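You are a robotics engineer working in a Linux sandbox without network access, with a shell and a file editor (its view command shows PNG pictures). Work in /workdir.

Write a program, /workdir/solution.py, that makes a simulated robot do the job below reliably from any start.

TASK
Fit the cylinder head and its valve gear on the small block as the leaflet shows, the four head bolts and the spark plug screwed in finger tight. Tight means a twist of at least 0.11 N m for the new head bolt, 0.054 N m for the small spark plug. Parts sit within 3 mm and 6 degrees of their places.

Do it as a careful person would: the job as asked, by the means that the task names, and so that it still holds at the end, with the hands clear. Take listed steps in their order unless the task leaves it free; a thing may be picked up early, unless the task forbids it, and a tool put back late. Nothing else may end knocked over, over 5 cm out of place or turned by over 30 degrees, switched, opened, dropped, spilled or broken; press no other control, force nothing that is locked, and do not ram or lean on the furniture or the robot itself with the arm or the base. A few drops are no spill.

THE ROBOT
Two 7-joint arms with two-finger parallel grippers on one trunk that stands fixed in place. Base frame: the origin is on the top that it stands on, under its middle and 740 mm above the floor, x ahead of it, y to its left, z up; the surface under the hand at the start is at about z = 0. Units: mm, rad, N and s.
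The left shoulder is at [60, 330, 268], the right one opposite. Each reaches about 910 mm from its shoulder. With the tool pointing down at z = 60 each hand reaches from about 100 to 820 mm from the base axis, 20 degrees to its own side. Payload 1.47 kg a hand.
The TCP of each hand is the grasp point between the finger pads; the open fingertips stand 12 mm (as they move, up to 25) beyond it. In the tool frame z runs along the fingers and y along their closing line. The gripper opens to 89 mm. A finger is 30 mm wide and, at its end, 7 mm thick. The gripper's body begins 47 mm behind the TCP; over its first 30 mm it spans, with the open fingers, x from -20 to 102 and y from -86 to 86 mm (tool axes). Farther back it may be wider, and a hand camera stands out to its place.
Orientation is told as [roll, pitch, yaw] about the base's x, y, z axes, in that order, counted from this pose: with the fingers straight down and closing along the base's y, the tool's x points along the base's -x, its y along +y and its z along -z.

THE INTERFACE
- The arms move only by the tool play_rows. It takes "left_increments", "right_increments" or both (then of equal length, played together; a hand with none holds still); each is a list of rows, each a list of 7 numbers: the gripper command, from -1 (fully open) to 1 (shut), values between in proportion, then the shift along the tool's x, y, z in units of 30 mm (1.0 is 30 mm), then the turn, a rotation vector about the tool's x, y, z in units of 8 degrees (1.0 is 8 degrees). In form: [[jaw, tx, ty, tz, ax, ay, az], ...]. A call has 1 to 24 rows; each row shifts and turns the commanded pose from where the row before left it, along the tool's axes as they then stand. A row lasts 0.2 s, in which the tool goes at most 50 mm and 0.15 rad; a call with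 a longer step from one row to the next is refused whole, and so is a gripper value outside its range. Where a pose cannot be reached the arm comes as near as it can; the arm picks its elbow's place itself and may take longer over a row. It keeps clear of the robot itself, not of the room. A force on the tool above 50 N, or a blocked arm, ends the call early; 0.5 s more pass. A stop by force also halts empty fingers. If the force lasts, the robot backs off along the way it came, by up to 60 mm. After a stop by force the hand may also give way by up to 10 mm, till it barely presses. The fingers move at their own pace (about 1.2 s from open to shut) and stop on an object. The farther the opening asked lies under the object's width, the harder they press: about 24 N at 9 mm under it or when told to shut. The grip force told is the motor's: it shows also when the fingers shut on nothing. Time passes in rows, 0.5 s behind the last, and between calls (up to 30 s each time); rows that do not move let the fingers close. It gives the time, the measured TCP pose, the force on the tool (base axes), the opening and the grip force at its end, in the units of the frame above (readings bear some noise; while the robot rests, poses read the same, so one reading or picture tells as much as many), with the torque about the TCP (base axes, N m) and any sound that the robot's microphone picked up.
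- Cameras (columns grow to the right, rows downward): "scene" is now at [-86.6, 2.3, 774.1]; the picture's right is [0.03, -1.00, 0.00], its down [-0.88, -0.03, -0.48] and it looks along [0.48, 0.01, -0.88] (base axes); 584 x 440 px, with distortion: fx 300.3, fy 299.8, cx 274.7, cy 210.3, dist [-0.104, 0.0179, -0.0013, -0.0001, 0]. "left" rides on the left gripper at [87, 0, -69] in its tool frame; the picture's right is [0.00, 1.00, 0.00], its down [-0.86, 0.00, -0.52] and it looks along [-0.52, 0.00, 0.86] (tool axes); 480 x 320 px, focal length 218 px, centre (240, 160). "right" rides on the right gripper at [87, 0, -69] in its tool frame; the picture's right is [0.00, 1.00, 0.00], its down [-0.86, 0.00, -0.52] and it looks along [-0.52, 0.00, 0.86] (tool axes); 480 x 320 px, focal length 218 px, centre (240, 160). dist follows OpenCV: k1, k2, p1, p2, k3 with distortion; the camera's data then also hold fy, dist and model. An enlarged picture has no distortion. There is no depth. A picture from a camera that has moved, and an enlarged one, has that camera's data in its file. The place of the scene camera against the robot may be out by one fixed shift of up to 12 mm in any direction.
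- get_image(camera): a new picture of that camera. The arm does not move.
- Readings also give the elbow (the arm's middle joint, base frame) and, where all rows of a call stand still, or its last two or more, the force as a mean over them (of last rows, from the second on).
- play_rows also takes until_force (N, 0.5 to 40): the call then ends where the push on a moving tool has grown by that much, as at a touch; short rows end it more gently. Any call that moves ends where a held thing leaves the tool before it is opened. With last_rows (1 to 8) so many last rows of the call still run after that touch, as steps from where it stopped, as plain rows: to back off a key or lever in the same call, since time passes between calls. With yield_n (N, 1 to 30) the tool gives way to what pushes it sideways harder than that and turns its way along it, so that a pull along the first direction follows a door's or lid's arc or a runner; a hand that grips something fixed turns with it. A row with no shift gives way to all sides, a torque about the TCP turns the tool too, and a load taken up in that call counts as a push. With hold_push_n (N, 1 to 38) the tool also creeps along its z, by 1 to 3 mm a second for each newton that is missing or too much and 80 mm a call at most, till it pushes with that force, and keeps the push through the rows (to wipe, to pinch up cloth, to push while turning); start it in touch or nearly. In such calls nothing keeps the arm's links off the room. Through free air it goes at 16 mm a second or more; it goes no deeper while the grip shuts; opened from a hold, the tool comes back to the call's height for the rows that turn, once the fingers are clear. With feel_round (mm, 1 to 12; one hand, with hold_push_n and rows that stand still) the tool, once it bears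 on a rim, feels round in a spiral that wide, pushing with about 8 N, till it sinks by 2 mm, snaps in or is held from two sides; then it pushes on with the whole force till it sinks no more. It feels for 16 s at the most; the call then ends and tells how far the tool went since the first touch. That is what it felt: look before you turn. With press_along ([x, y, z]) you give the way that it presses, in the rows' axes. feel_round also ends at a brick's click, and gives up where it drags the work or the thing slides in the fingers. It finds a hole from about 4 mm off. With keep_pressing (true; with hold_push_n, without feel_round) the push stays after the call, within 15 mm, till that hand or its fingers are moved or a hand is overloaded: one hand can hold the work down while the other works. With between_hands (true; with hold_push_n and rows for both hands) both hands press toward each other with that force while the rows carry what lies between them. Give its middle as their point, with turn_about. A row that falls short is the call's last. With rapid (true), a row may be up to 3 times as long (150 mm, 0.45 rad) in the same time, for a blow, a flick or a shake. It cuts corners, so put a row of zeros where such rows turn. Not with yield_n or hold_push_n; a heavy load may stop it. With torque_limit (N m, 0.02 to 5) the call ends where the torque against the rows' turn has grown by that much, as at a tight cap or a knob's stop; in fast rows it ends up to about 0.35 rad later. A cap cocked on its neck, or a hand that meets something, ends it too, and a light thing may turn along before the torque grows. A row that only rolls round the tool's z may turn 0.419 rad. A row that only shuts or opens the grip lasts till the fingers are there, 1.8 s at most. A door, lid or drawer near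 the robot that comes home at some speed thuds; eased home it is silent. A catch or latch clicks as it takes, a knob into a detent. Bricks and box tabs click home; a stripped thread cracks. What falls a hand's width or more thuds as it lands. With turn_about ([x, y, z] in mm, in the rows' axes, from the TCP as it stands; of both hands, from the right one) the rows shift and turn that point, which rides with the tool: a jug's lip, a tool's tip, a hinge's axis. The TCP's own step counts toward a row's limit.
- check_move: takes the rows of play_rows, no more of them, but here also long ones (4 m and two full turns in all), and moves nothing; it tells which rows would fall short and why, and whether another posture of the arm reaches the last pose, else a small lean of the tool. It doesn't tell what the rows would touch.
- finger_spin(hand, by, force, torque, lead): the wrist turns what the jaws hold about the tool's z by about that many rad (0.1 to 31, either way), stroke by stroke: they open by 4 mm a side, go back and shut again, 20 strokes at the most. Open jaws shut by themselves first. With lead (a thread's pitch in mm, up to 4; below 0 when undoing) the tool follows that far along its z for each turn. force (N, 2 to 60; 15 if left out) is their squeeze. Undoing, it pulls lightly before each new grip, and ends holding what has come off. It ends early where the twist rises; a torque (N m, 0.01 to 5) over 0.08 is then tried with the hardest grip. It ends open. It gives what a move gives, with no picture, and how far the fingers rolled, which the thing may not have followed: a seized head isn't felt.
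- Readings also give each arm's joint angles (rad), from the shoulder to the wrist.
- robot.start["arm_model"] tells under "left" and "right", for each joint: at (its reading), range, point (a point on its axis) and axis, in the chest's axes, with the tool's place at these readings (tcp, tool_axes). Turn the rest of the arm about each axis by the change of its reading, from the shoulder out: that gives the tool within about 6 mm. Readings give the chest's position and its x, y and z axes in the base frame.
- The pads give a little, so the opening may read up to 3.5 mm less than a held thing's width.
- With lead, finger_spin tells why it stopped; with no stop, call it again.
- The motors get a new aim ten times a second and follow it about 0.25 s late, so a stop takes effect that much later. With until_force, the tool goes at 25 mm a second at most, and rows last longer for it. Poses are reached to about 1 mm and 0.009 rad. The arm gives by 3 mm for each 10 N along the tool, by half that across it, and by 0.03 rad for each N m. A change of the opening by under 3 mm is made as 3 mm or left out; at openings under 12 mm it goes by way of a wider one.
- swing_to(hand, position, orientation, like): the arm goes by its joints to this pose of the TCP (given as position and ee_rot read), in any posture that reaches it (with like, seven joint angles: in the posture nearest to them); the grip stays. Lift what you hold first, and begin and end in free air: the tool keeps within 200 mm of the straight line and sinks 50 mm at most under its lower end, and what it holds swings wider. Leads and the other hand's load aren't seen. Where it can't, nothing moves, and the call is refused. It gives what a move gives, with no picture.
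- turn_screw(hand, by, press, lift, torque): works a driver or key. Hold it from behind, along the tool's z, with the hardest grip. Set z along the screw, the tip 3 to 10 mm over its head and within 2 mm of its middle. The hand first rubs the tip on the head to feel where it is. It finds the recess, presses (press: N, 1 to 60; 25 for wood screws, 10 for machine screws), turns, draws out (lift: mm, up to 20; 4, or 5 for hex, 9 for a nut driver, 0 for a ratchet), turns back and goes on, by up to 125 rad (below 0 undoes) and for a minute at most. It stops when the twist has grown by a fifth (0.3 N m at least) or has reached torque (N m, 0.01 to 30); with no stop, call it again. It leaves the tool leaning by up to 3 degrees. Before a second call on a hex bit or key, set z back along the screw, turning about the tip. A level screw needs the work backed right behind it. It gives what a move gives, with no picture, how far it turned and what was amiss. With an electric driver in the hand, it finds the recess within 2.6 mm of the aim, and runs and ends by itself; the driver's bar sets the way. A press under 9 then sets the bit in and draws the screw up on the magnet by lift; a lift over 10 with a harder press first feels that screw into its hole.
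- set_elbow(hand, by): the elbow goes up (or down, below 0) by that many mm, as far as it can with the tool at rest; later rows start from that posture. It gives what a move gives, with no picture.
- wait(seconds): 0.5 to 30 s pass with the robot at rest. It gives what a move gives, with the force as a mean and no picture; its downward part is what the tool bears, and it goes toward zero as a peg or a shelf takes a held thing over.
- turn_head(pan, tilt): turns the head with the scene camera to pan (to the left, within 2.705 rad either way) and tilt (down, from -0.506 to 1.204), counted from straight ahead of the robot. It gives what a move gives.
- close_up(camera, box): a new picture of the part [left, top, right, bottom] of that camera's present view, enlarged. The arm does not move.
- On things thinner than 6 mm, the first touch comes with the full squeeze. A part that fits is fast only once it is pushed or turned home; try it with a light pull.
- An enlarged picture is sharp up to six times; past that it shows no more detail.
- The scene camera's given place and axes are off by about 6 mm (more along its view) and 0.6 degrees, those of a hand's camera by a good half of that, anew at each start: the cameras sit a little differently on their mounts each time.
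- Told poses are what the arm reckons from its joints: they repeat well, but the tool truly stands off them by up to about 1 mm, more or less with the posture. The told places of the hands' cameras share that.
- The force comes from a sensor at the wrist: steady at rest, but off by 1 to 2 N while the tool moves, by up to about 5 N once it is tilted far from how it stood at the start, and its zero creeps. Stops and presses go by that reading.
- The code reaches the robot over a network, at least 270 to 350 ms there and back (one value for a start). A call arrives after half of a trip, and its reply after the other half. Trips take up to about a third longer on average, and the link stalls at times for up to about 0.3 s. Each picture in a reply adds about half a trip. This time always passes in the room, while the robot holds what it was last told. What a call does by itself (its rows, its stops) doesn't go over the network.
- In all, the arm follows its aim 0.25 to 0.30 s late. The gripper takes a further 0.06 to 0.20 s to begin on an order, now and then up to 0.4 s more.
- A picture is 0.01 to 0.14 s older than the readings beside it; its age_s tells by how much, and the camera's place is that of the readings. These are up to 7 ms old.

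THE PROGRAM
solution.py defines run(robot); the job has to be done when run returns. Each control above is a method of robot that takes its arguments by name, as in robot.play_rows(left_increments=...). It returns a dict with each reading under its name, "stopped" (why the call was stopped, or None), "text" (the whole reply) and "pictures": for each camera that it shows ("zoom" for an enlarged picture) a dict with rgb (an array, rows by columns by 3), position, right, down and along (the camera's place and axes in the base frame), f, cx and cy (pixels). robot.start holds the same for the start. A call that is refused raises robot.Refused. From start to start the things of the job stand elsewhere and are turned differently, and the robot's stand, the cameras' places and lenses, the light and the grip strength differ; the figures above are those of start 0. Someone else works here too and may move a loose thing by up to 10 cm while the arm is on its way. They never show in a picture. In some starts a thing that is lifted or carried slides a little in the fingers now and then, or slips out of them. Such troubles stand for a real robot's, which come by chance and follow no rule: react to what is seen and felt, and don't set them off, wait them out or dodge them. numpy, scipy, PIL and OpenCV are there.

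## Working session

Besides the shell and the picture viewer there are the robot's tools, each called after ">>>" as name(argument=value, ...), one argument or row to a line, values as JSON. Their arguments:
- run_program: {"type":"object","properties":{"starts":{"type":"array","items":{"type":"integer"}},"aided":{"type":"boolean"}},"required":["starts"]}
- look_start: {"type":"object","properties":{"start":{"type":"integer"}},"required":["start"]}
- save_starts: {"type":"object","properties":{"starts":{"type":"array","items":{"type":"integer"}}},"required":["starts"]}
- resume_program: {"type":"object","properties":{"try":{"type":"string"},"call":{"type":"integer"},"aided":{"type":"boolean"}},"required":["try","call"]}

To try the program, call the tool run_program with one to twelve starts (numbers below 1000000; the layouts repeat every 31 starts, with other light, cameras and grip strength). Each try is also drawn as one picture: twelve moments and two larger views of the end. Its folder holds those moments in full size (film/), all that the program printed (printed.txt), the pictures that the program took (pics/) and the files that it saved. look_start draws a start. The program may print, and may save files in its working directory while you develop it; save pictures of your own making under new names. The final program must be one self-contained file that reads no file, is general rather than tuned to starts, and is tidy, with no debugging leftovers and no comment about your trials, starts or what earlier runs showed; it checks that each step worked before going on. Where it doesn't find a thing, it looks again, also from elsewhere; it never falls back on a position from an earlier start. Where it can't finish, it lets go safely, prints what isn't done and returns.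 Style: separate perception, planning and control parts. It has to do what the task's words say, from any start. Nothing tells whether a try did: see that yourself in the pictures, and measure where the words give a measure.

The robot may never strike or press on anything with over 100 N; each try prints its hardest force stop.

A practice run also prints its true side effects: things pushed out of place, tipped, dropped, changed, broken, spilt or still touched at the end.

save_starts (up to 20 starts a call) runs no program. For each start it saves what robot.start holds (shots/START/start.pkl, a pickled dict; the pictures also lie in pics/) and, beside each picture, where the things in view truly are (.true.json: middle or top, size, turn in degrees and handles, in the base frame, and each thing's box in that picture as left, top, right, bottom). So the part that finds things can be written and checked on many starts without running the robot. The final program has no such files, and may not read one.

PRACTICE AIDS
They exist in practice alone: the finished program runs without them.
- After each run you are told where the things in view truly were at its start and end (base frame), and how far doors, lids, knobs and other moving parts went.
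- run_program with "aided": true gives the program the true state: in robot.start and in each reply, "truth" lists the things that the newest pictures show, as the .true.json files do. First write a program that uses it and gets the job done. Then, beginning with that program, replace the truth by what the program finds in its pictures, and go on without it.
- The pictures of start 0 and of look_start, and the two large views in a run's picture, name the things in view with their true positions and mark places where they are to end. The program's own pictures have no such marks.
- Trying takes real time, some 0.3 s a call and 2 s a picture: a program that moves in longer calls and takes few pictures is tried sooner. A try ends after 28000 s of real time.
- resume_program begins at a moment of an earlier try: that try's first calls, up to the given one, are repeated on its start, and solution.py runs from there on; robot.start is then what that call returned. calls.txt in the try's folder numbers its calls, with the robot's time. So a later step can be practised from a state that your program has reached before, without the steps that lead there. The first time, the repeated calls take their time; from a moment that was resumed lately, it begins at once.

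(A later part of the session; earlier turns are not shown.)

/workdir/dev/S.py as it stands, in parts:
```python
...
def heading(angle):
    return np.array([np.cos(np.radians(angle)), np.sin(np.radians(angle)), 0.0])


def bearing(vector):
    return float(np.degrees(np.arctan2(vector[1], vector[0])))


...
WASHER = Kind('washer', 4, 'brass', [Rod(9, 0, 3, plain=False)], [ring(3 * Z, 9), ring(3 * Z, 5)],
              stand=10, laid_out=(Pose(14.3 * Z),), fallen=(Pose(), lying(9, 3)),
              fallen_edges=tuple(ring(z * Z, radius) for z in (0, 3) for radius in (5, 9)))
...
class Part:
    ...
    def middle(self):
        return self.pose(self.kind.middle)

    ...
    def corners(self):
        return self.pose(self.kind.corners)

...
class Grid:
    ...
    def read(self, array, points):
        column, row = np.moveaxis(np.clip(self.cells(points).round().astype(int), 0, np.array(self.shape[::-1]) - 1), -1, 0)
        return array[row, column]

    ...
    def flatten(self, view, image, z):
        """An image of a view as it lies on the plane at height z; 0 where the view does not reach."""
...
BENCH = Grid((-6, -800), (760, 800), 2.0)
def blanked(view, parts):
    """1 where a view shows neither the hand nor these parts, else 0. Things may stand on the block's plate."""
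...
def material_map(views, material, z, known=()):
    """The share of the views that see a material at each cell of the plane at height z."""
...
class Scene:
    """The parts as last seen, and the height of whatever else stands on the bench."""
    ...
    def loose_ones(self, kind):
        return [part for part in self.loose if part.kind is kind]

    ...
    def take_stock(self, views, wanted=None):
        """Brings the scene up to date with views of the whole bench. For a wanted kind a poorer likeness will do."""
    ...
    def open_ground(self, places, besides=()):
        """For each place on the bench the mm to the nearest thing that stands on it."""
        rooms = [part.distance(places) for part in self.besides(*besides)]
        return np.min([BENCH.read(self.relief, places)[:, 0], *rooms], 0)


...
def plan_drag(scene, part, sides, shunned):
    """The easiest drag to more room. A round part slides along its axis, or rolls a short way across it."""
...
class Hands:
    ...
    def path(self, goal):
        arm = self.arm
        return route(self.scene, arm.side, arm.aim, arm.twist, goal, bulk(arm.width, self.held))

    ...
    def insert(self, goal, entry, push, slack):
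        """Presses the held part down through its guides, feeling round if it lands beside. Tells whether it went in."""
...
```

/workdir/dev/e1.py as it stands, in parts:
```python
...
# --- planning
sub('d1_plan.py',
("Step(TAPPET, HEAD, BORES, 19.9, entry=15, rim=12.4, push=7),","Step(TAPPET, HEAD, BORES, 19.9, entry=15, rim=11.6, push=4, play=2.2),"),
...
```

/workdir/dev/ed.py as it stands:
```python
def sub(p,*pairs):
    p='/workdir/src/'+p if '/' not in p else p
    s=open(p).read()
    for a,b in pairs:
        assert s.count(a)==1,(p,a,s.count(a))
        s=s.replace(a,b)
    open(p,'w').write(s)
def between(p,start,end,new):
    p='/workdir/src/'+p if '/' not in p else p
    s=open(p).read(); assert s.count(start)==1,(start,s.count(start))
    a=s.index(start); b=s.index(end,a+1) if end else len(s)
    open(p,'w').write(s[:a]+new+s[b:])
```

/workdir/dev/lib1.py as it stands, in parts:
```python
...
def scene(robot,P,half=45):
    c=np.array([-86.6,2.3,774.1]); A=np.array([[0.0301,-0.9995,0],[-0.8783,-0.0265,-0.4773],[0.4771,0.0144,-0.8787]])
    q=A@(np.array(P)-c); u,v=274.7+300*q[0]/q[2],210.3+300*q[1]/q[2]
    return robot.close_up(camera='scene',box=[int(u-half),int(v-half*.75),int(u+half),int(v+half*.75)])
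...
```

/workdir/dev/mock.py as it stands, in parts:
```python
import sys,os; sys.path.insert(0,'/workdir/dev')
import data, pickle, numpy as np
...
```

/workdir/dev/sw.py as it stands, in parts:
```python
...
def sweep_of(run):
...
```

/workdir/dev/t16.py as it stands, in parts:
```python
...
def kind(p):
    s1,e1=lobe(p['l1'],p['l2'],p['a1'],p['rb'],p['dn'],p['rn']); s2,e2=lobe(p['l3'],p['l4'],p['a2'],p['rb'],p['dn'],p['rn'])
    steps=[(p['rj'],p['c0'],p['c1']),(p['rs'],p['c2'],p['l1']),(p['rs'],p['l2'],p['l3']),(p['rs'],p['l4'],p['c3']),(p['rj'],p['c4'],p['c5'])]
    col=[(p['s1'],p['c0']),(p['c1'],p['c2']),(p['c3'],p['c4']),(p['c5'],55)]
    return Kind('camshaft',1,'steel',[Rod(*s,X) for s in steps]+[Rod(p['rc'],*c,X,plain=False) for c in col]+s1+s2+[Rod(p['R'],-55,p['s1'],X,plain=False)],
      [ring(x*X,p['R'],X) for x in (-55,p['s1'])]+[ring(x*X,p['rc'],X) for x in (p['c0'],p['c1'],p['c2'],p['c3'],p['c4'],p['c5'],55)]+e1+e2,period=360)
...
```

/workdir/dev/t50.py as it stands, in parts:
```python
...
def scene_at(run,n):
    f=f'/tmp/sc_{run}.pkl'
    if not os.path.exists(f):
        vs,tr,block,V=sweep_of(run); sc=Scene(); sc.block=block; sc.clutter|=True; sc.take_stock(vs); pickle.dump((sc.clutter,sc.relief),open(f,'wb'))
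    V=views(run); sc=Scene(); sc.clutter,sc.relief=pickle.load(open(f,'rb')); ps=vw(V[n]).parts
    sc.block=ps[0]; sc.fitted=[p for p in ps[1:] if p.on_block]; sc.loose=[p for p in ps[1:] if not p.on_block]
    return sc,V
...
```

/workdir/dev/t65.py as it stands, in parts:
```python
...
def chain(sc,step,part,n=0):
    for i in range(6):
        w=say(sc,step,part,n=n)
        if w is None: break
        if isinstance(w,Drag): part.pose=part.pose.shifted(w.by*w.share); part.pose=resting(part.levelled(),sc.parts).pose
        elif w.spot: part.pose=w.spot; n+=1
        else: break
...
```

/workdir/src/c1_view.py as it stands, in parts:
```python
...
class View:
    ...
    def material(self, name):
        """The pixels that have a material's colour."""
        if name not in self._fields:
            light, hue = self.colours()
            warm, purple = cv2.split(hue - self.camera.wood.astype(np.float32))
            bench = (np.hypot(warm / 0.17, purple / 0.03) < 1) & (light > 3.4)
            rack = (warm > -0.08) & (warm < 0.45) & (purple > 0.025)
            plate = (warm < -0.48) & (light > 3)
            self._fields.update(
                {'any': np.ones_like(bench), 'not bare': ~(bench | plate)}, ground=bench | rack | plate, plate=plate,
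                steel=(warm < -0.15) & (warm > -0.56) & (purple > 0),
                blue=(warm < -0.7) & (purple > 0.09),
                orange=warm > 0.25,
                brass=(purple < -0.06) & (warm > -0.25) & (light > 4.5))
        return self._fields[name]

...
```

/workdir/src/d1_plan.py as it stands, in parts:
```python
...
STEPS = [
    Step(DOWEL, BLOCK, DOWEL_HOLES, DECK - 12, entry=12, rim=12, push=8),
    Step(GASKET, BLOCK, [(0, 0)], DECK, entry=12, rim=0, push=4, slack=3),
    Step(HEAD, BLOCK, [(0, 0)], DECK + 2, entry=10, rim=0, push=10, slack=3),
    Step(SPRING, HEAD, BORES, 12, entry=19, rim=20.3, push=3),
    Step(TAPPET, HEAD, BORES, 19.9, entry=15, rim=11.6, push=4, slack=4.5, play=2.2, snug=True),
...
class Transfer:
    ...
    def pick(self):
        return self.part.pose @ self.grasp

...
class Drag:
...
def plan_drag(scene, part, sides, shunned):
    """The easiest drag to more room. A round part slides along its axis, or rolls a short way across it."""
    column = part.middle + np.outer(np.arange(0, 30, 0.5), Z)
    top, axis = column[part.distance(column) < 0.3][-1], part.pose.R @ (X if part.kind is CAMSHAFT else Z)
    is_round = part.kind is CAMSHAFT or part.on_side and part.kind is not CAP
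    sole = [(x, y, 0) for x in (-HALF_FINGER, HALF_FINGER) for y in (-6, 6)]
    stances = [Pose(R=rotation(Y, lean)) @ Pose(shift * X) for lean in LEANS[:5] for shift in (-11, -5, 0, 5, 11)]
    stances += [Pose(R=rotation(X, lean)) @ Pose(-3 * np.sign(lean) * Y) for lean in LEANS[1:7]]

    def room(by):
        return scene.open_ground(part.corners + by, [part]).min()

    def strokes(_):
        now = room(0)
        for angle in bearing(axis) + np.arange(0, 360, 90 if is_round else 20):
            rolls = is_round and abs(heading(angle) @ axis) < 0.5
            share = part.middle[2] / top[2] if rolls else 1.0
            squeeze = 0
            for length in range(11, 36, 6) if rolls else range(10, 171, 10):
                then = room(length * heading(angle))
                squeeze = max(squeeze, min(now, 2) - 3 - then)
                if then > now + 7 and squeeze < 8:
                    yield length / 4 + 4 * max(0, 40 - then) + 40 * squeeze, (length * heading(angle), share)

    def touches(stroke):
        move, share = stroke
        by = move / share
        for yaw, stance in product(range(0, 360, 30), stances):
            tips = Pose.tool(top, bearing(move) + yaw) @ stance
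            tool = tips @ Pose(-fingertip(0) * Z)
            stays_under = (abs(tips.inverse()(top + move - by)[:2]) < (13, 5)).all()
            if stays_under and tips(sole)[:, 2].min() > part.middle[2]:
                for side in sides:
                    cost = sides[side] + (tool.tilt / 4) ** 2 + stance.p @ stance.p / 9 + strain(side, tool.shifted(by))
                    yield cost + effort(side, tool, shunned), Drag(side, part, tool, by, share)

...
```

```bash
cd /workdir; grep -n "colour_share" src/*.py; cat src/c3_search.py
```

```text
src/c2_fit.py:177:def colour_share(part, views):
src/c2_fit.py:187:    return part.kind.material != 'steel' and colour_share(part, views) < 0.1
src/c3_search.py:115:    return distinct([(0.85 * score, part) for score, part in results if colour_share(part, views) > 0.2], known)


# ----------------------------------------------------------------------------------------------
# Perception: searching the bench
# ----------------------------------------------------------------------------------------------

BENCH = Grid((-6, -800), (760, 800), 2.0)


def blanked(view, parts):
    """1 where a view shows neither the hand nor these parts, else 0. Things may stand on the block's plate."""
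    free = np.ones(view.rgb.shape[:2], np.uint8)
    for part in (view.hand, *parts):
        if view.shows(part.middle, -part.kind.radius):
            for solid in part.kind.solids:
                if solid is not PLATE:
                    pixels = view.project(part.pose(solid.corners))
                    cv2.fillConvexPoly(free, cv2.convexHull(pixels.round().astype(np.int32)), 0)
    return cv2.erode(free, np.ones((5, 5)))


def material_map(views, material, z, known=()):
    """The share of the views that see a material at each cell of the plane at height z."""
    sums = np.zeros((*BENCH.shape, 2), np.float32)
    for view in views:
        free = blanked(view, known)
        sums += BENCH.flatten(view, cv2.merge([free, free * view.material(material)]), z)
    return sums[..., 1] / np.maximum(sums[..., 0], 0.5)


def signed_distance(mask):
    """For each cell of the bench the mm to the mask; below 0 inside it."""
    outside, inside = (cv2.distanceTransform(side.astype(np.uint8), cv2.DIST_L2, 5) for side in (~mask, mask))
    return BENCH.pitch * np.clip(outside - inside, -500, 500)


def find_clutter(views):
    """Where the bench ends, or bears something wider than any part: the leaflet, a bottle, the robot."""
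    labels, _ = ndimage.label(material_map(views, 'ground', 0) > 0.2)
    taken = labels != 1 + np.bincount(labels.ravel())[1:].argmax()
    core = (signed_distance(taken) < -54) | (signed_distance(labels == 0) < -30) & (material_map(views, 'any', 0) < 0.5)
    clutter = ndimage.binary_propagation(core & taken, mask=taken & (signed_distance(core) < 80)).astype(np.uint8)
    for post in POSTS:
        BENCH.fill(clutter, post.corners, 1)
    return clutter > 0


def likely_places(part, views, known, clutter, count):
    """The part, shifted and turned to where a patch of its colour has its size and shape."""
    solids = [part.pose(solid.corners) for solid in part.kind.solids]
    corners = np.vstack(solids)[:, :2]
    share = material_map(views, part.kind.material, solids[0][:, 2].max(), [*POSTS, *known])
    half = BENCH.pitch * np.ceil(np.hypot(*corners.T).max() / BENCH.pitch + 4)
    stamp = Grid([-half] * 2, [half + BENCH.pitch / 2] * 2, BENCH.pitch)
    rim_weight = 2.5 if part.kind.radius < 50 else 1.2
    yaws, scores = np.arange(0, max(part.period, 1), 10), []
    for yaw in yaws:
        inner = np.zeros(stamp.shape, np.float32)
        for points in solids:
            stamp.fill(inner, points @ rotation(Z, yaw).T, 1)
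        rim = cv2.dilate(inner, np.ones((7, 7))) - inner
        scores.append(cv2.filter2D(share ** 2, -1, inner / inner.sum() - rim_weight * rim / rim.sum()))
    tie_break = np.linspace(0, 1e-6, share.size).reshape(share.shape)
    best, best_yaw = np.max(scores, 0) + tie_break, yaws[np.argmax(scores, 0)]
    window = 2 * int(np.ptp(corners, axis=0).min() / 2 / BENCH.pitch + 1) + 1
    peaks = (best == ndimage.maximum_filter(best, window)) & (best > 0.02) & (signed_distance(clutter) > 4)
    rows, columns = np.nonzero(peaks)
    order = np.argsort(-best[rows, columns])[:count]
    return [Part(part.kind, Pose.level([*BENCH.place((column, row)), 0], best_yaw[row, column]) @ part.pose)
            for row, column in zip(rows[order], columns[order])]


def search(kind, views, known, clutter, fallen=False):
    """The parts of a kind that the views show, apart from those known, each with its agreement, the best first."""
    results, reach = [], 5 + kind.radius / 10
    for pose in kind.laid_out + (kind.fallen if fallen else ()):
        guesses = likely_places(Part(kind, pose), views, known, clutter, kind.count + int(2 + 80 / kind.radius))
        for rank, guess in enumerate(resting(guess, known) for guess in guesses):
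            near = best_views(views, guess)
            turn = 30 if guess.period == 60 else 90 if guess.on_side and kind.radius < 15 else 8
            for flip in ((0, 180) if guess.period == 360 else (0,)) if near else ():
                part = guess.turned(Z, flip)
                if fallen and rank <= kind.count and not part.on_stand:
                    score, part = locate_fallen(part, near, known, reach, turn)
                else:
                    score, part = locate(part, near, known, reach, turn, height_play=12 * (kind is BLOCK))
                results.append((score * min(1, 1.5 * sum(share_in_sight(part, view, known) for view in near)), part))
    return distinct(results, known)


def search_work(kind, views, known):
    """Like `search`, but warier, for a part that has fallen onto the block or onto what is fitted there."""
    deck = next(part for part in known if part.kind is BLOCK).pose(DECK * Z)
    grid, guesses = Grid(deck - 75, deck + 75, max(1.5, kind.radius / 20)), []
    heights = np.zeros(grid.shape, np.float32)
    solids = [part.pose(solid.corners) for part in known for solid in part.kind.solids]
    for corners in sorted(solids, key=lambda corners: corners[:, 2].max()):
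        grid.fill(heights, corners, corners[:, 2].max())
    rows, columns = np.nonzero(heights >= DECK)
    for pose in kind.fallen + ((Pose(8 * Z),) if kind is CAMSHAFT else () if kind.stand else (Pose(),)):
        for yaw in range(0, max(1, int(Part(kind, pose).period)), 6):
            part = Part(kind, Pose.level(deck, yaw) @ pose)
            rests = cv2.dilate(heights, grid.fill(np.zeros(grid.shape, np.uint8), 0.8 * part.corners + 0.2 * deck, 1))
            shifts = np.column_stack([grid.place(np.transpose([columns, rows])), rests[rows, columns]]) - deck
            scores = agreement(part, views, (), shifts, grid.pitch / 1.5)
            for _ in range(6):
                best = shifts[scores.argmax()]
                guesses.append((scores.max(), part.moved(Pose(best))))
                scores[np.linalg.norm(shifts - best, axis=1) < 10] = 0
    if kind in WIDE_KINDS:
        results = [locate_fallen(part, views, known, 5, 4) for _, part in sorted(guesses, key=by_score)[-6:]]
        results += [locate_fallen(part.turned(part.pose.R[:, 2], 180), views, known, 2, 2) for _, part in results]
    else:
        results = [locate(part, views, known, 2, 4, height_play=2) for _, part in distinct(guesses, known)[:8]]
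    return distinct([(0.85 * score, part) for score, part in results if colour_share(part, views) > 0.2], known)


def distinct(results, known):
    """The (agreement, part) pairs, the best first, without those that overlap a better or a known part."""
    found = []
    for score, part in sorted(results, key=by_score, reverse=True):
        if not any(part.overlaps(other) for other in [*known, *(better for _, better in found)]):
            found.append((score, part))
    return found


def calibrate(camera, views, block):
    """Learns the camera's mount from views of the bare deck. Gives the block as this camera then sees it."""
    sightings = [(view, *locate(block, [view], reach=12, turn=2, height_play=12)) for view in views]
    matches = [match_edges(seen, view, (), 0.6) for view, score, seen in sightings if score > 0.7]
    spread = np.array([4, 4, 7, 0.4, 0.4, 0.4, 10, 10, 3])

    def block_pose(values):
        return Pose.level([block.pose.p[0] + values[6], block.pose.p[1] + values[7], 0], block.pose.yaw + values[8])

    def misses(values):
        camera.mount = Pose(values[:3], rotation(values[3:6], 1))
        return np.concatenate([found.misses(block_pose(values)) for found in matches] + [values / spread])

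    values = least_squares(misses, np.zeros(9), loss='soft_l1', f_scale=0.5).x
    if len(matches) >= 3 and np.median(np.abs(misses(values))) < 0.5:
        return Part(BLOCK, block_pose(values))
    camera.mount = Pose()
    return None
```

```bash
cd /workdir; python3 - <<'E'
import sys; sys.path.insert(0,'/workdir/dev')
from ed import *
sub('c1_view.py',("brass=(purple < -0.06) & (warm > -0.25) & (light > 4.5))","brass=(purple < -0.06 - 0.3 * np.maximum(0, 4.5 - light)) & (warm > -0.25) & (light > 3.5))"))
E
cd dev; sed -i "s/print(k,len(r),.*/print(k,len(r),sorted(r,key=lambda x:x[1],reverse=k.startswith('no'))[:7])/" t64.py; python3 t64.py
```

```text
gasket 37 [(1.0, 0.0, '2.18', 1443), (0.0, 0.25, '2.36', 190), (0.0, 0.25, '2.38', 89), (0.0, 0.25, '2.39', 107), (0.0, 0.25, '4.62', 126), (-0.11, 0.36, '2.46', 97), (-0.25, 0.5, '2.33', 1354)]
no spring 68 [(0.94, 0.0, '2.18', 1457), (0.91, 0.0, '2.18', 1457), (0.95, 0.0, '2.33', 1363), (0.9, 0.0, '2.33', 1363), (1.0, 0.0, '2.34', 404), (1.0, 0.0, '2.34', 404), (1.0, 0.0, '2.34', 405)]
spring 58 [(0.56, 0.44, '4.54', 108), (0.33, 0.46, '3.23', 101), (0.51, 0.49, '2.33', 1382), (0.48, 0.53, '3.28', 108), (0.3, 0.55, '3.23', 121), (0.34, 0.56, '2.50', 837), (0.44, 0.56, '3.22', 124)]
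no washer 88 [(1.0, 0.0, '2.36', 358), (1.0, 0.0, '2.36', 358), (1.0, 0.0, '2.36', 358), (1.0, 0.0, '2.36', 358), (1.0, 0.0, '2.38', 375), (1.0, 0.0, '2.38', 375), (1.0, 0.0, '2.38', 375)]
washer 87 [(1.0, 0.0, '2.46', 288), (1.0, 0.0, '4.73', 208), (-0.26, 0.26, '2.36', 392), (-0.26, 0.26, '2.39', 303), (-0.31, 0.31, '4.59', 340), (-0.42, 0.42, '4.75', 719), (0.04, 0.44, '3.24', 216)]
```

```bash
cd /workdir/dev; cat > t68.py <<'E'
from t65 import *
sc,V=scene_at('034_start59',369); part=sc.loose_ones(WASHER)[0]; print(part.middle,part.on_stand,part.on_block); sh=[]
print(plan_drag(sc,part,{'left':0,'right':8},[]))
for a in range(0,360,30): print(a,[int(sc.open_ground(part.corners+l*heading(a),[part]).min()) for l in range(0,80,10)])
ims=[cv2.resize(bgr(vw(V[n])),(480,320)) for n in (369,370,371,372)]
cv2.imwrite('/workdir/pics/m.png',np.vstack([np.hstack(ims[:2]),np.hstack(ims[2:])]))
E
python3 t68.py; grep -n -A12 "#369 " ../runs/034_start59/log.txt | cut -c1-200
```

```text
[473.66 -66.13   1.5 ] False False
None
0 [54, 44, 34, 24, 14, 5, -6, -16]
30 [54, 44, 36, 28, 18, 10, 2, -8]
60 [54, 48, 44, 38, 34, 28, 24, 19]
90 [54, 54, 54, 54, 54, 54, 54, 56]
120 [54, 58, 55, 50, 45, 40, 35, 30]
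150 [54, 56, 48, 39, 30, 22, 13, 4]
180 [54, 55, 45, 35, 25, 15, 5, -3]
210 [54, 56, 48, 39, 30, 22, 13, 4]
240 [54, 60, 55, 46, 38, 30, 20, 12]
270 [54, 56, 55, 45, 36, 26, 16, 7]
300 [54, 50, 46, 40, 36, 29, 24, 16]
330 [54, 45, 38, 30, 20, 12, 4, -8]
183: 986  1564 2067   studied #369 True [473.6 -65.9   1.5] tilt0
184: 986  1564 2067   examined #369 washer [473.6 -65.9   1.5]
185- 988  1564 2069 way washer left lean0 hold0 tw134 open30 g[ 0.  0. 24.] crowd57 seat tilt0
186- 993  1581 2073   confirmed #370 [473.6 -65.9   1.5]
187- 996  1586 2075    play_rows l ['until_force'] at[474. -66.  31.] STOP=stopped in row 8 (left hand): the force on the tool changed by as much as was asked; the commanded pose now lies on the row's
188- 997  1588 2075 SETBACK the fingers met something
189-1013  1634 2093   studied #373 True [473.2 -65.9   1.5] tilt0
190-1013  1634 2093   examined #373 washer [473.2 -65.9   1.5]
191-1015  1634 2096 way washer right lean0 hold0 tw-138 open30 g[ 0.  0. 24.] crowd60 seat tilt0
192-1018  1640 2098   confirmed #374 [473.2 -65.9   1.5]
193-1019  1643 2099    play_rows r ['until_force'] at[474. -66.  30.] STOP=stopped in row 8 (right hand): the force on the tool changed by as much as was asked; the commanded pose now lies on the row'
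194-1020  1645 2100 SETBACK the fingers met something
195-1031  1664 2111   studied #377 True [473.3 -65.9   1.5] tilt0
196-1031  1664 2111   examined #377 washer [473.3 -65.9   1.5]
```

View /workdir/pics/m.png

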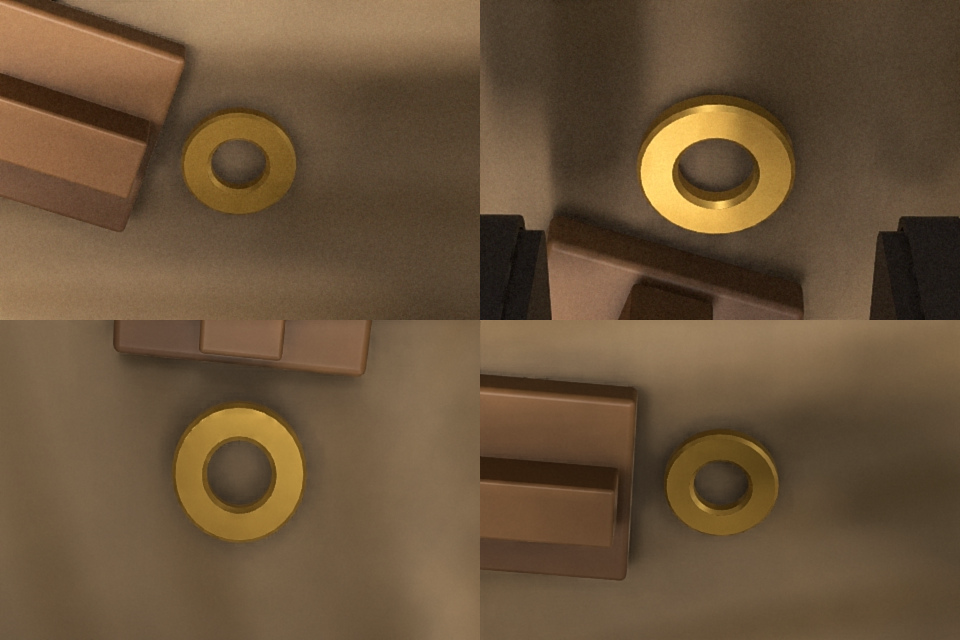

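```bash
cd /workdir/dev; cat sw.py t55.py | head -60; cat > t69.py <<'E'
from t65 import *
ims=[]
for run in ('034_start59',):
    vs,tr,block,V=sweep_of(run); sc=Scene(); sc.block=block; sc.clutter|=True; sc.take_stock(vs)
    print([(p.kind.name,p.middle.round()) for p in sc.loose_ones(WASHER)])
    m=material_map(vs,'not bare',3,sc.parts)
    rgb=np.zeros((*BENCH.shape,4),np.float32)
    for v in vs:
        f=blanked(v,[]); rgb+=BENCH.flatten(v,np.dstack([v.rgb*f[...,None],f]).astype(np.float32),3)
    rgb=(rgb[...,:3]/np.maximum(rgb[...,3:],.5))[...,::-1].astype(np.uint8)
    h=(sc.relief<0).sum(2)*40
    ims=[rgb,cv2.cvtColor((m*255).astype(np.uint8),8),cv2.cvtColor(h.clip(0,255).astype(np.uint8),8)]
    print(rgb.shape)
cv2.imwrite('/workdir/pics/m.png',np.hstack(ims))
E
python3 t69.py
```

```text
from data import *
from S import *
def sweep_of(run):
    V=views(run); cams={}
    for d in V.values():
        if 'calibrate' not in d['who'] and 'sweep_bench' not in d['who'] and d['side'] not in cams: cams[d['side']]=Camera(Pose(**d['mount']),d['wood'])
    for d in V.values():
        if d['wood'] is not None and d['side'] not in cams: cams[d['side']]=Camera(Pose(),d['wood'])
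    out=[]; truth={}
    for d in V.values():
        if 'get_bearings' in d['who']:
            for t in d['truth']: truth[t['name'],tuple(t['centre'])]=t
            if 'sweep_bench' in d['who']: v=vw(d); v.camera=cams[d['side']]; out.append(v)
        else: block=mkpart(d['parts'][0]); break
    return out,list(truth.values()),block,V
from t50 import *
def chain(sc,step,part):
    for i in range(6):
        w=say(sc,step,part,n=0)
        if w is None: break
        if isinstance(w,Drag): part.pose=part.pose.shifted(w.by*w.share)
        elif w.spot: part.pose=w.spot
        else: break
def surveys(V):
    out=[]; last=None
    for n,d in V.items():
        if 'survey' in d['who']:
            if last!=n-1 or len(out[-1])>=44 and d['side']!=V[n-1]['side']: out.append([])
            out[-1].append(n); last=n
    return out
if __name__=='__main__':
  if sys.argv[1]=='0':
    sc,V=scene_at('033_start22',149); chain(sc,STEPS[5],sc.loose_ones(CAMSHAFT)[0])
    sc,V=scene_at('033_start22',169); chain(sc,STEPS[5],sc.loose_ones(CAMSHAFT)[0])
    sc,V=scene_at('033_start28',188); t=time.time(); r=search_work(CAMSHAFT,[vw(V[k]) for k in (188,189,190)],sc.parts); print([(round(s,2),p.pose.p,p.pose.R[:,0]) for s,p in r],time.time()-t)
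    sc.loose.append(r[0][1]); chain(sc,STEPS[5],r[0][1])
    sc,V=scene_at('033_start23',260); t=time.time(); r=search(WASHER,[vw(V[k]) for k in range(259,267)],sc.parts,sc.clutter,True); print([(round(s,2),p.middle,p.pose.R[:,2]) for s,p in r[:3]],time.time()-t)
    sc.loose.append(r[0][1]); chain(sc,STEPS[7],r[0][1])
  else:
    sc,V=scene_at('033_start41',193); sc.lost=[Part(CAMSHAFT,Pose())]
    for ns in surveys(V)[:2]:
        vs=[vw(V[k]) for k in ns]; print(ns[0],len(ns)); sc.clutter&=find_clutter(vs); print(BENCH.read(signed_distance(sc.clutter),np.array([[68,-255,0.]])))
        r=search(CAMSHAFT,vs,sc.parts,sc.clutter,True); print([(round(s,2),p.middle,p.pose.R[:,0]) for s,p in r[:3]])
        if r and apart(r[0][1].middle,(68,-255))<5: sc.take_in(CAMSHAFT,r); sc.map_heights(vs); chain(sc,STEPS[5],r[0][1]); break
[('washer', array([ 439., -169.,   16.])), ('washer', array([ 437., -253.,   16.])), ('washer', array([ 436., -295.,   16.])), ('washer', array([ 438., -211.,   16.]))]
(800, 383, 3)
```

View /workdir/pics/m.png

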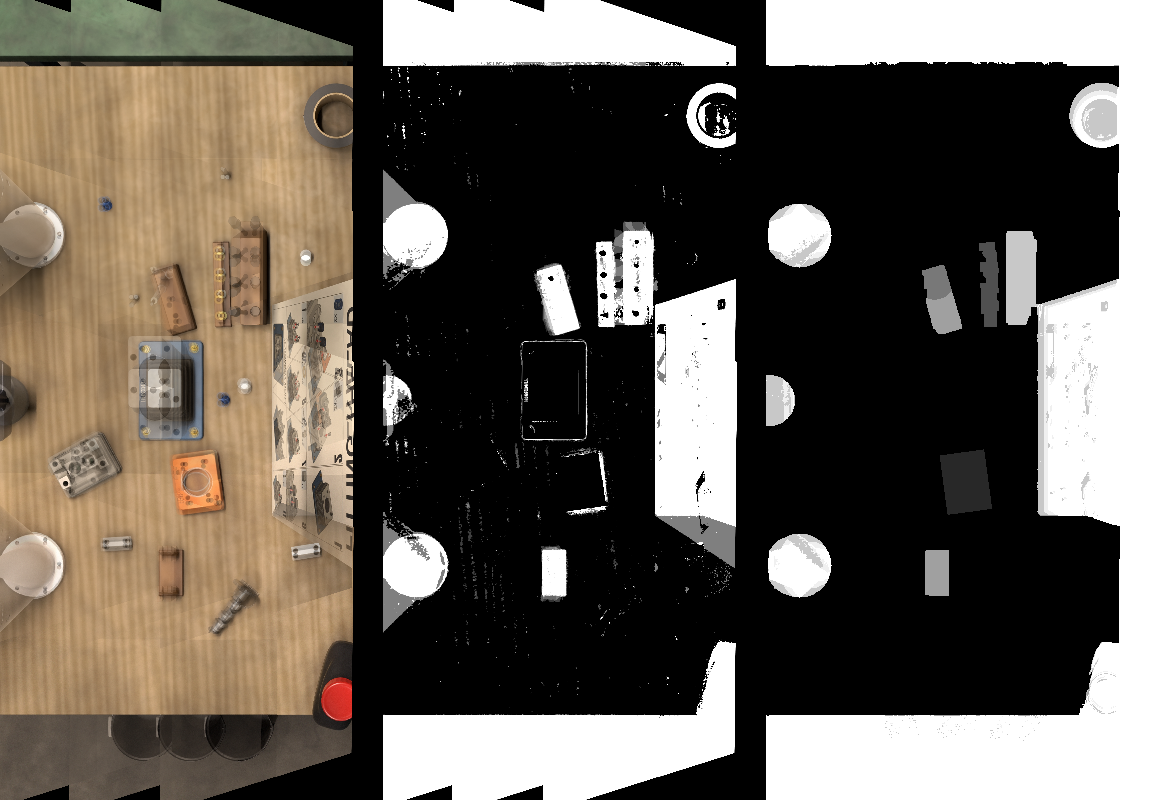

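```bash
cd /workdir; sed -n 118,184p runs/034_start59/log.txt | grep -v "gripped\|lifted\|entry\|lowered" | cut -c1-220; grep -c SURVEY runs/034_start59/log.txt; grep -n "SURVEY\|not where\|has moved" runs/03[34]*/log.txt | cut -c1-150 | head -60
```

```text
 597   948 1310 FORCED washer at [ 414. -122.  116.] tilt0
 597   948 1310 SETBACK the washer slipped out of the fingers
 610   957 1332 SEEK washer [ 414. -122.  116.] True [array([ 439., -169.,   16.]), array([ 437., -253.,   16.]), array([ 436., -295.,   16.]), array([ 426., -157.,    7.])]
 610   957 1332    truth #219 [((439, -170, 16), 0), ((425, -156, 8), 180), ((436, -254, 16), 0), ((435, -296, 16), 0)] believed [(array([ 439., -169.,   16.]), np.float64(1.0)), (array([ 437., -253.,   16.]), np.float64
 614   974 1349   examined #220 washer [ 438.7 -169.8   15.8] true[ 0.3 -0.2  0.2] t0
 616   974 1356 way washer left lean0 hold2 tw-114 open30 g[ 0.  0. 24.] crowd9 seat tilt0
 619   979 1357   confirmed #221 [ 438.7 -169.8   15.8] true[ 0.3 -0.2  0.2] t0
 640  1007 1392   placed #226 washer off[ 1.6 -0.   0. ] roll0.0 true[-0.1  0.5 -0.5] t0 ok
 644  1016 1408   examined #227 washer [ 437.9 -255.2   15.8] true[-1.9  1.2  0.2] t0
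 646  1016 1414 way washer left lean0 hold2 tw-124 open30 g[ 0.  5. 24.] crowd6 seat tilt0
 649  1022 1415   confirmed #228 [ 437.9 -255.2   15.8] true[-1.9  1.2  0.2] t0
 670  1053 1450   placed #233 washer off[1. 1. 0.] roll0.0 true[-0.2  0.6 -0.5] t0 ok
 677  1073 1463   examined #234 washer [ 435.2 -298.    15.8] true[-0.2 -0.   0.2] t0
 679  1073 1467 way washer right lean0 hold2 tw143 open30 g[ 0.  0. 24.] crowd8 seat tilt0
 682  1078 1472   confirmed #235 [ 435.2 -298.    15.8] true[-0.2 -0.   0.2] t0
 690  1090 1478    play_rows r [] at[ 432. -242.  140.] STOP=stopped in row 9 (right hand): the held thing left the tool; the commanded pose is now the measured one | 
 690  1090 1478 SETBACK the washer slipped out of the fingers
 838  1218 1621 SURVEY missing []
 838  1218 1621 SEEK washer [ 431. -242.  117.] True [array([ 426., -157.,    7.]), array([ 435., -268.,   16.])]
 838  1218 1621    truth #333 [((356, 16, 143), 0), ((425, -159, 8), 180), ((317, -59, 143), 0), ((434, -267, 16), 0)] believed [(array([ 426., -157.,    7.]), np.float64(1.0)), (array([ 435., -268.,   16.]), np.float64(
 845  1243 1632   examined #334 washer [ 434.4 -267.7   15.8] true[-0.4  0.7  0.2] t0
 847  1243 1635 way washer right lean0 hold0 tw-10 open30 g[-5.  0. 24.] crowd16 seat tilt0
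 850  1248 1636   confirmed #335 [ 434.4 -267.7   15.8] true[-0.4  0.7  0.2] t0
 872  1276 1663   placed #340 washer off[-0.   1.1  0. ] roll0.0 true[-0.5  0.4 -0.5] t0 ok
 882  1290 1671   studied #343 True [ 425.6 -159.     7.4] tilt10 true[0.4 1.  0.6] t180
 882  1290 1671   examined #343 washer [ 425.6 -159.     7.4] true[0.4 1.  0.6] t180
 883  1290 1838 DRAG washer right from[ 426. -159.    7.] by[54. 96.  0.] tilt12
 887  1331 1842   confirmed #344 [ 425.6 -159.     7.4] true[0.4 1.  0.6] t180
 904  1366 1865   studied #347 True [475.4 -71.2   5.5] tilt37 true[-0.4  0.2  0.5] t149
 904  1366 1865   examined #347 washer [475.4 -71.2   5.5] true[-0.4  0.2  0.5] t149
 906  1366 1929 way washer right lean-12 hold0 tw59 open25 g[ 0. -9. 22.] crowd259 SPOT[180.  20.   0.]
 909  1401 1931   confirmed #348 [475.4 -71.2   5.5] true[-0.4  0.2  0.5] t149
 913  1407 1933    play_rows r ['until_force'] at[479. -66.  30.] STOP=stopped in row 8 (right hand): the force on the tool changed by as much as was asked; the commanded pose now lies on the row's line, as far along as 
 914  1408 1934 SETBACK the fingers met something
 928  1464 2006   studied #351 True [473.6 -70.1   4.6] tilt25 true[-0.6  0.1  0.4] t155
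 928  1464 2006   examined #351 washer [473.6 -70.1   4.6] true[-0.6  0.1  0.4] t155
 930  1464 2008 way washer left lean0 hold0 tw-73 open30 g[-0. -0. 26.] crowd20 seat tilt25
 933  1471 2010   confirmed #352 [473.6 -70.1   4.6] true[-0.6  0.1  0.4] t155
 941  1482 2016    play_rows l [] at[473. -60.  50.] STOP=stopped in row 3 (left hand): the held thing left the tool; the commanded pose is now the measured one | 
 943  1484 2016 SETBACK the washer slipped out of the fingers
 956  1494 2040 SEEK washer [470. -66.  54.] True [array([473., -66.,   2.])]
 956  1494 2040    truth #362 [] believed [(array([473., -66.,   2.]), np.float64(1.0))]
 966  1520 2050   studied #365 True [473.7 -66.1   1.5] tilt0
 966  1520 2050   examined #365 washer [473.7 -66.1   1.5]
 968  1520 2052 way washer left lean0 hold0 tw-91 open30 g[ 0.  0. 24.] crowd54 seat tilt0
 971  1528 2054   confirmed #366 [473.7 -66.1   1.5]
 972  1531 2055    play_rows l ['until_force'] at[474. -67.  31.] STOP=stopped in row 10 (left hand): the force on the tool changed by as much as was asked; the commanded pose now lies on the row's line, as far along as 
 973  1532 2055 SETBACK the fingers met something
 986  1564 2067   studied #369 True [473.6 -65.9   1.5] tilt0
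 986  1564 2067   examined #369 washer [473.6 -65.9   1.5]
1
runs/033_start22/log.txt:14: 171   254  351 SETBACK the dowel has moved
runs/033_start22/log.txt:95: 473   772  832 SETBACK the camshaft is not where it was
runs/033_start23/log.txt:46: 276   392  429 SETBACK the spring has moved
runs/033_start23/log.txt:48: 292   406  444 SETBACK the spring is not where it was
runs/033_start23/log.txt:165: 932  1289 1234 SURVEY missing [('washer', 1)]
runs/033_start23/log.txt:166:1015  1378 1284 SURVEY missing [('washer', 1)]
runs/033_start23/log.txt:167:1160  1515 1358 SURVEY missing [('washer', 1)]
runs/033_start23/log.txt:168:1243  1601 1402 SURVEY missing [('washer', 1)]
runs/033_start25/log.txt:11: 167   233  346 SETBACK the dowel is not where it was
runs/033_start25/log.txt:15: 182   265  359 SETBACK the dowel has moved
runs/033_start28/log.txt:96: 663   967 1028 SURVEY missing [('camshaft', 1)]
runs/033_start28/log.txt:97: 746  1075 1099 SURVEY missing [('camshaft', 1)]
runs/033_start28/log.txt:98: 891  1224 1201 SURVEY missing [('camshaft', 1)]
runs/033_start28/log.txt:99: 974  1327 1266 SURVEY missing [('camshaft', 1)]
runs/033_start29/log.txt:10: 288   353  403 SURVEY missing []
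runs/033_start30/log.txt:37: 251   364  392 SETBACK the head has moved
runs/033_start30/log.txt:39: 267   378  428 SETBACK the head is not where it was
runs/033_start41/log.txt:99: 680  1056 1140 SURVEY missing [('camshaft', 1)]
runs/033_start41/log.txt:100: 764  1168 1220 SURVEY missing [('camshaft', 1)]
runs/033_start41/log.txt:101: 908  1313 1312 SURVEY missing [('camshaft', 1)]
runs/033_start41/log.txt:102: 992  1421 1377 SURVEY missing [('camshaft', 1)]
runs/034_start53/log.txt:119: 680  1041 1301 SURVEY missing []
runs/034_start53/log.txt:128: 741  1190 1509 SETBACK the camshaft is not where it was
runs/034_start53/log.txt:137: 800  1321 1673 SETBACK the camshaft is not where it was
runs/034_start53/log.txt:146: 859  1445 1808 SETBACK the camshaft is not where it was
runs/034_start53/log.txt:155: 916  1568 1937 SETBACK the camshaft is not where it was
runs/034_start54/log.txt:169: 890  1267 1366 SURVEY missing []
runs/034_start54/log.txt:178: 936  1386 1609 SETBACK the plug is not where it was
runs/034_start59/log.txt:145: 838  1218 1621 SURVEY missing []
runs/034_start59/log.txt:271:1306  2131 2464 SETBACK the plug is not where it was
runs/034_start62/log.txt:16: 175   297  915 SETBACK the dowel is not where it was
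runs/034_start62/log.txt:321:1440  2466 3126 SURVEY missing []
runs/034_start63/log.txt:64: 365   584  614 SETBACK the spring has moved
runs/034_start63/log.txt:275:1387  2240 2672 SURVEY missing [('bolt', 1)]
runs/034_start63/log.txt:277:1470  2348 2738 SURVEY missing []
runs/034_start66/log.txt:145: 721  1284 1864 SETBACK the cap has moved
runs/034_start66/log.txt:148: 738  1302 1893 SETBACK the cap is not where it was
runs/034_start66/log.txt:200: 934  1646 2252 SETBACK the washer is not where it was
runs/034_start66/log.txt:209: 978  1765 2377 SETBACK the washer is not where it was
runs/034_start70/log.txt:41: 259   404  495 SETBACK the dowel has moved
runs/034_start70/log.txt:112: 436   747 1557 SETBACK the tappet has moved
runs/034_start70/log.txt:115: 452   762 1620 SETBACK the tappet is not where it was
runs/034_start70/log.txt:288:1019  1730 3435 SETBACK the tappet is not where it was
runs/034_start72/log.txt:46: 273   415  449 SETBACK the spring has moved
runs/034_start72/log.txt:49: 289   430  474 SETBACK the spring is not where it was
runs/034_start73/log.txt:196: 983  1455 1636 SURVEY missing [('bolt', 1)]
runs/034_start73/log.txt:198:1067  1570 1767 SURVEY missing []
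runs/034_start73/log.txt:221:1155  1827 2111 SETBACK the bolt is not where it was
runs/034_start75/log.txt:25: 350   395  379 SURVEY missing [('tappet', 1)]
runs/034_start75/log.txt:97: 618   809  803 SETBACK the spring has moved
runs/034_start75/log.txt:101: 640   831  839 SETBACK the spring is not where it was
runs/034_start75/log.txt:119: 774   984 1021 SURVEY missing [('tappet', 1)]
runs/034_start75/log.txt:121: 918  1110 1137 SURVEY missing [('tappet', 1)]
runs/034_start75/log.txt:123:1001  1203 1228 SURVEY missing [('tappet', 1)]
runs/034_start75/log.txt:125:1145  1330 1354 SURVEY missing [('tappet', 1)]
runs/034_start78/log.txt:289:1347  2304 2655 SURVEY missing [('plug', 1)]
runs/034_start78/log.txt:291:1430  2418 2724 SURVEY missing [('plug', 1)]
runs/034_start78/log.txt:293:1574  2570 2820 SURVEY missing [('plug', 1)]
runs/034_start78/log.txt:295:1657  2689 2890 SURVEY missing [('plug', 1)]
```

```bash
cd /workdir; python3 - <<'E'
import sys; sys.path.insert(0,'/workdir/dev')
from ed import *
between('d1_plan.py',"    def room(by):\n","    def touches(stroke):",'''    def room(by):
        """The mm to the nearest thing, from the part's outline and from its middle."""
        rooms = scene.open_ground(np.vstack([part.corners, part.middle]) + by, [part])
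        return np.array([rooms.min(), rooms[-1]])

    def strokes(_):
        now = room(0)
        on_rack = BENCH.read(scene.relief, part.middle[None])[0, 0] < 3 and part.corners[:, 2].min() > 2.5
        for angle in bearing(axis) + np.arange(0, 360, 90 if is_round else 20):
            rolls = is_round and abs(heading(angle) @ axis) < 0.5
            share, squeeze = part.middle[2] / top[2] if rolls else 1.0, 0
            for length in range(11, 36, 6) if rolls or on_rack else range(10, 171, 10):
                then = room(length * heading(angle))
                squeeze = max(squeeze, *(np.minimum(now, 2) - 3 - then))
                if then[0] > now[0] + 7 and squeeze < 8:
                    yield length / 4 + 4 * max(0, 40 - then[0]) + 40 * squeeze, (length * heading(angle), share)

''')
sub('d1_plan.py',('''    """The easiest drag to more room. A round part slides along its axis, or rolls a short way across it."""''','''    """The easiest drag to more room.

    A round part slides along its axis, or rolls a short way across it. A rack may come along with what
    lies on it, so that drag is short as well.
    """'''))
E
sed -n '/^def plan_drag/,/^def plan_move/p' src/d1_plan.py | head -40; cd dev; cat > t68.py <<'E'
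from t65 import *
sc,V=scene_at('034_start59',344); part=sc.loose_ones(WASHER)[0]; print(part.middle,part.on_stand,part.on_block); sh=[]
w=plan_drag(sc,part,{'left':0,'right':8},[]); print(w.by,w.pick.tilt)
chain(sc,STEPS[7],part)
E
python3 t68.py; cat t65.py | head -30
```

```text
def plan_drag(scene, part, sides, shunned):
    """The easiest drag to more room.

    A round part slides along its axis, or rolls a short way across it. A rack may come along with what
    lies on it, so that drag is short as well.
    """
    column = part.middle + np.outer(np.arange(0, 30, 0.5), Z)
    top, axis = column[part.distance(column) < 0.3][-1], part.pose.R @ (X if part.kind is CAMSHAFT else Z)
    is_round = part.kind is CAMSHAFT or part.on_side and part.kind is not CAP
    sole = [(x, y, 0) for x in (-HALF_FINGER, HALF_FINGER) for y in (-6, 6)]
    stances = [Pose(R=rotation(Y, lean)) @ Pose(shift * X) for lean in LEANS[:5] for shift in (-11, -5, 0, 5, 11)]
    stances += [Pose(R=rotation(X, lean)) @ Pose(-3 * np.sign(lean) * Y) for lean in LEANS[1:7]]

    def room(by):
        """The mm to the nearest thing, from the part's outline and from its middle."""
        rooms = scene.open_ground(np.vstack([part.corners, part.middle]) + by, [part])
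        return np.array([rooms.min(), rooms[-1]])

    def strokes(_):
        now = room(0)
        on_rack = BENCH.read(scene.relief, part.middle[None])[0, 0] < 3 and part.corners[:, 2].min() > 2.5
        for angle in bearing(axis) + np.arange(0, 360, 90 if is_round else 20):
            rolls = is_round and abs(heading(angle) @ axis) < 0.5
            share, squeeze = part.middle[2] / top[2] if rolls else 1.0, 0
            for length in range(11, 36, 6) if rolls or on_rack else range(10, 171, 10):
                then = room(length * heading(angle))
                squeeze = max(squeeze, *(np.minimum(now, 2) - 3 - then))
                if then[0] > now[0] + 7 and squeeze < 8:
                    yield length / 4 + 4 * max(0, 40 - then[0]) + 40 * squeeze, (length * heading(angle), share)

    def touches(stroke):
        move, share = stroke
        by = move / share
        for yaw, stance in product(range(0, 360, 30), stances):
            tips = Pose.tool(top, bearing(move) + yaw) @ stance
            tool = tips @ Pose(-fingertip(0) * Z)
            stays_under = (abs(tips.inverse()(top + move - by)[:2]) < (13, 5)).all()
            if stays_under and tips(sole)[:, 2].min() > part.middle[2]:
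                for side in sides:
                    cost = sides[side] + (tool.tilt / 4) ** 2 + stance.p @ stance.p / 9 + strain(side, tool.shifted(by))
[ 425.64 -159.      7.38] False False
[ 22.27 138.22   0.  ] 0.0
  way left hold 0 lean 0 crowd 181 None 3s
from t50 import *
def chain(sc,step,part,n=0):
    for i in range(6):
        w=say(sc,step,part,n=n)
        if w is None: break
        if isinstance(w,Drag): part.pose=part.pose.shifted(w.by*w.share); part.pose=resting(part.levelled(),sc.parts).pose
        elif w.spot: part.pose=w.spot; n+=1
        else: break
C=[('034_start53',266,CAMSHAFT),('034_start67',136,SPRING),('034_start70',158,SPRING),('034_start63',116,SPRING),('034_start63',525,BOLT),('034_start54',328,PLUG),('034_start73',414,BOLT),('034_start54',357,PLUG)]
if __name__=='__main__':
  for run,n,K in C[int(sys.argv[1])::2]:
    sc,V=scene_at(run,min(n,max(views(run))))
    if K is SPRING and run[-2:] in ('67','70'):
        n=min(n,max(V)); n0={'67':135,'70':157}[run[-2:]]; sc,V=scene_at(run,n0); sc.lost=[Part(K,Pose())]; sc.take_in(K,search_work(K,[vw(V[k]) for k in range(n0-2,n0+1)],sc.parts)); part=sc.loose_ones(K)[-1]
    else:
        vs=[vw(V[k]) for k in range(n-2,n+1)]; part=min(sc.loose_ones(K),key=lambda p:np.linalg.norm(vs[0].project(p.middle)-(240,160)))
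        s,p=locate_fallen(part,vs,sc.besides(part),8,12); part.pose=p.pose; print('score',round(s,2))
    step=next(s for s in STEPS if s.kind is K); print(run,K.name,part.middle.round(),round(part.pose.tilt),flush=True)
    chain(sc,step,part)
```

```bash
cd /workdir/dev; cat >> t68.py <<'E'
print(BENCH.read(sc.relief,part.middle[None]),part.corners[:,2].min())
for x in range(410,470,4): print(x,BENCH.read(sc.relief,np.array([[x,-159,0.],[x,-190,0.]]))[:,:3].round().tolist())
ims=[cv2.resize(bgr(vw(V[n])),(480,320)) for n in (341,342,343,344)]
cv2.imwrite('/workdir/pics/m.png',np.vstack([np.hstack(ims[:2]),np.hstack(ims[2:])]))
E
python3 t68.py
```

```text
[ 425.64 -159.      7.38] False False
[ 22.27 138.22   0.  ] 0.0
  way left hold 0 lean 0 crowd 181 None 3s
[[  4.     4.    43.18  43.18  48.   111.91 114.79 125.18 132.39 147.54 161.18 172.  ]] 4.3226617090741755
410 [[20.0, 20.0, 28.0], [14.0, 14.0, 35.0]]
414 [[16.0, 16.0, 32.0], [10.0, 10.0, 39.0]]
418 [[12.0, 12.0, 36.0], [6.0, 6.0, 43.0]]
422 [[8.0, 8.0, 40.0], [2.0, 2.0, 47.0]]
426 [[4.0, 4.0, 44.0], [-4.0, -4.0, 48.0]]
430 [[-2.0, -2.0, 44.0], [-8.0, -8.0, 44.0]]
434 [[-6.0, -6.0, 40.0], [-12.0, -12.0, 40.0]]
438 [[-10.0, -10.0, 36.0], [-16.0, -16.0, 36.0]]
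442 [[-14.0, -14.0, 32.0], [-18.0, -18.0, 32.0]]
446 [[-10.0, -10.0, 28.0], [-14.0, -14.0, 28.0]]
450 [[-6.0, -6.0, 24.0], [-10.0, -10.0, 24.0]]
454 [[-2.0, -2.0, 20.0], [-6.0, -6.0, 20.0]]
458 [[4.0, 4.0, 16.0], [-2.0, -2.0, 16.0]]
462 [[8.0, 8.0, 12.0], [4.0, 4.0, 12.0]]
466 [[8.0, 8.0, 8.0], [8.0, 8.0, 8.0]]
```

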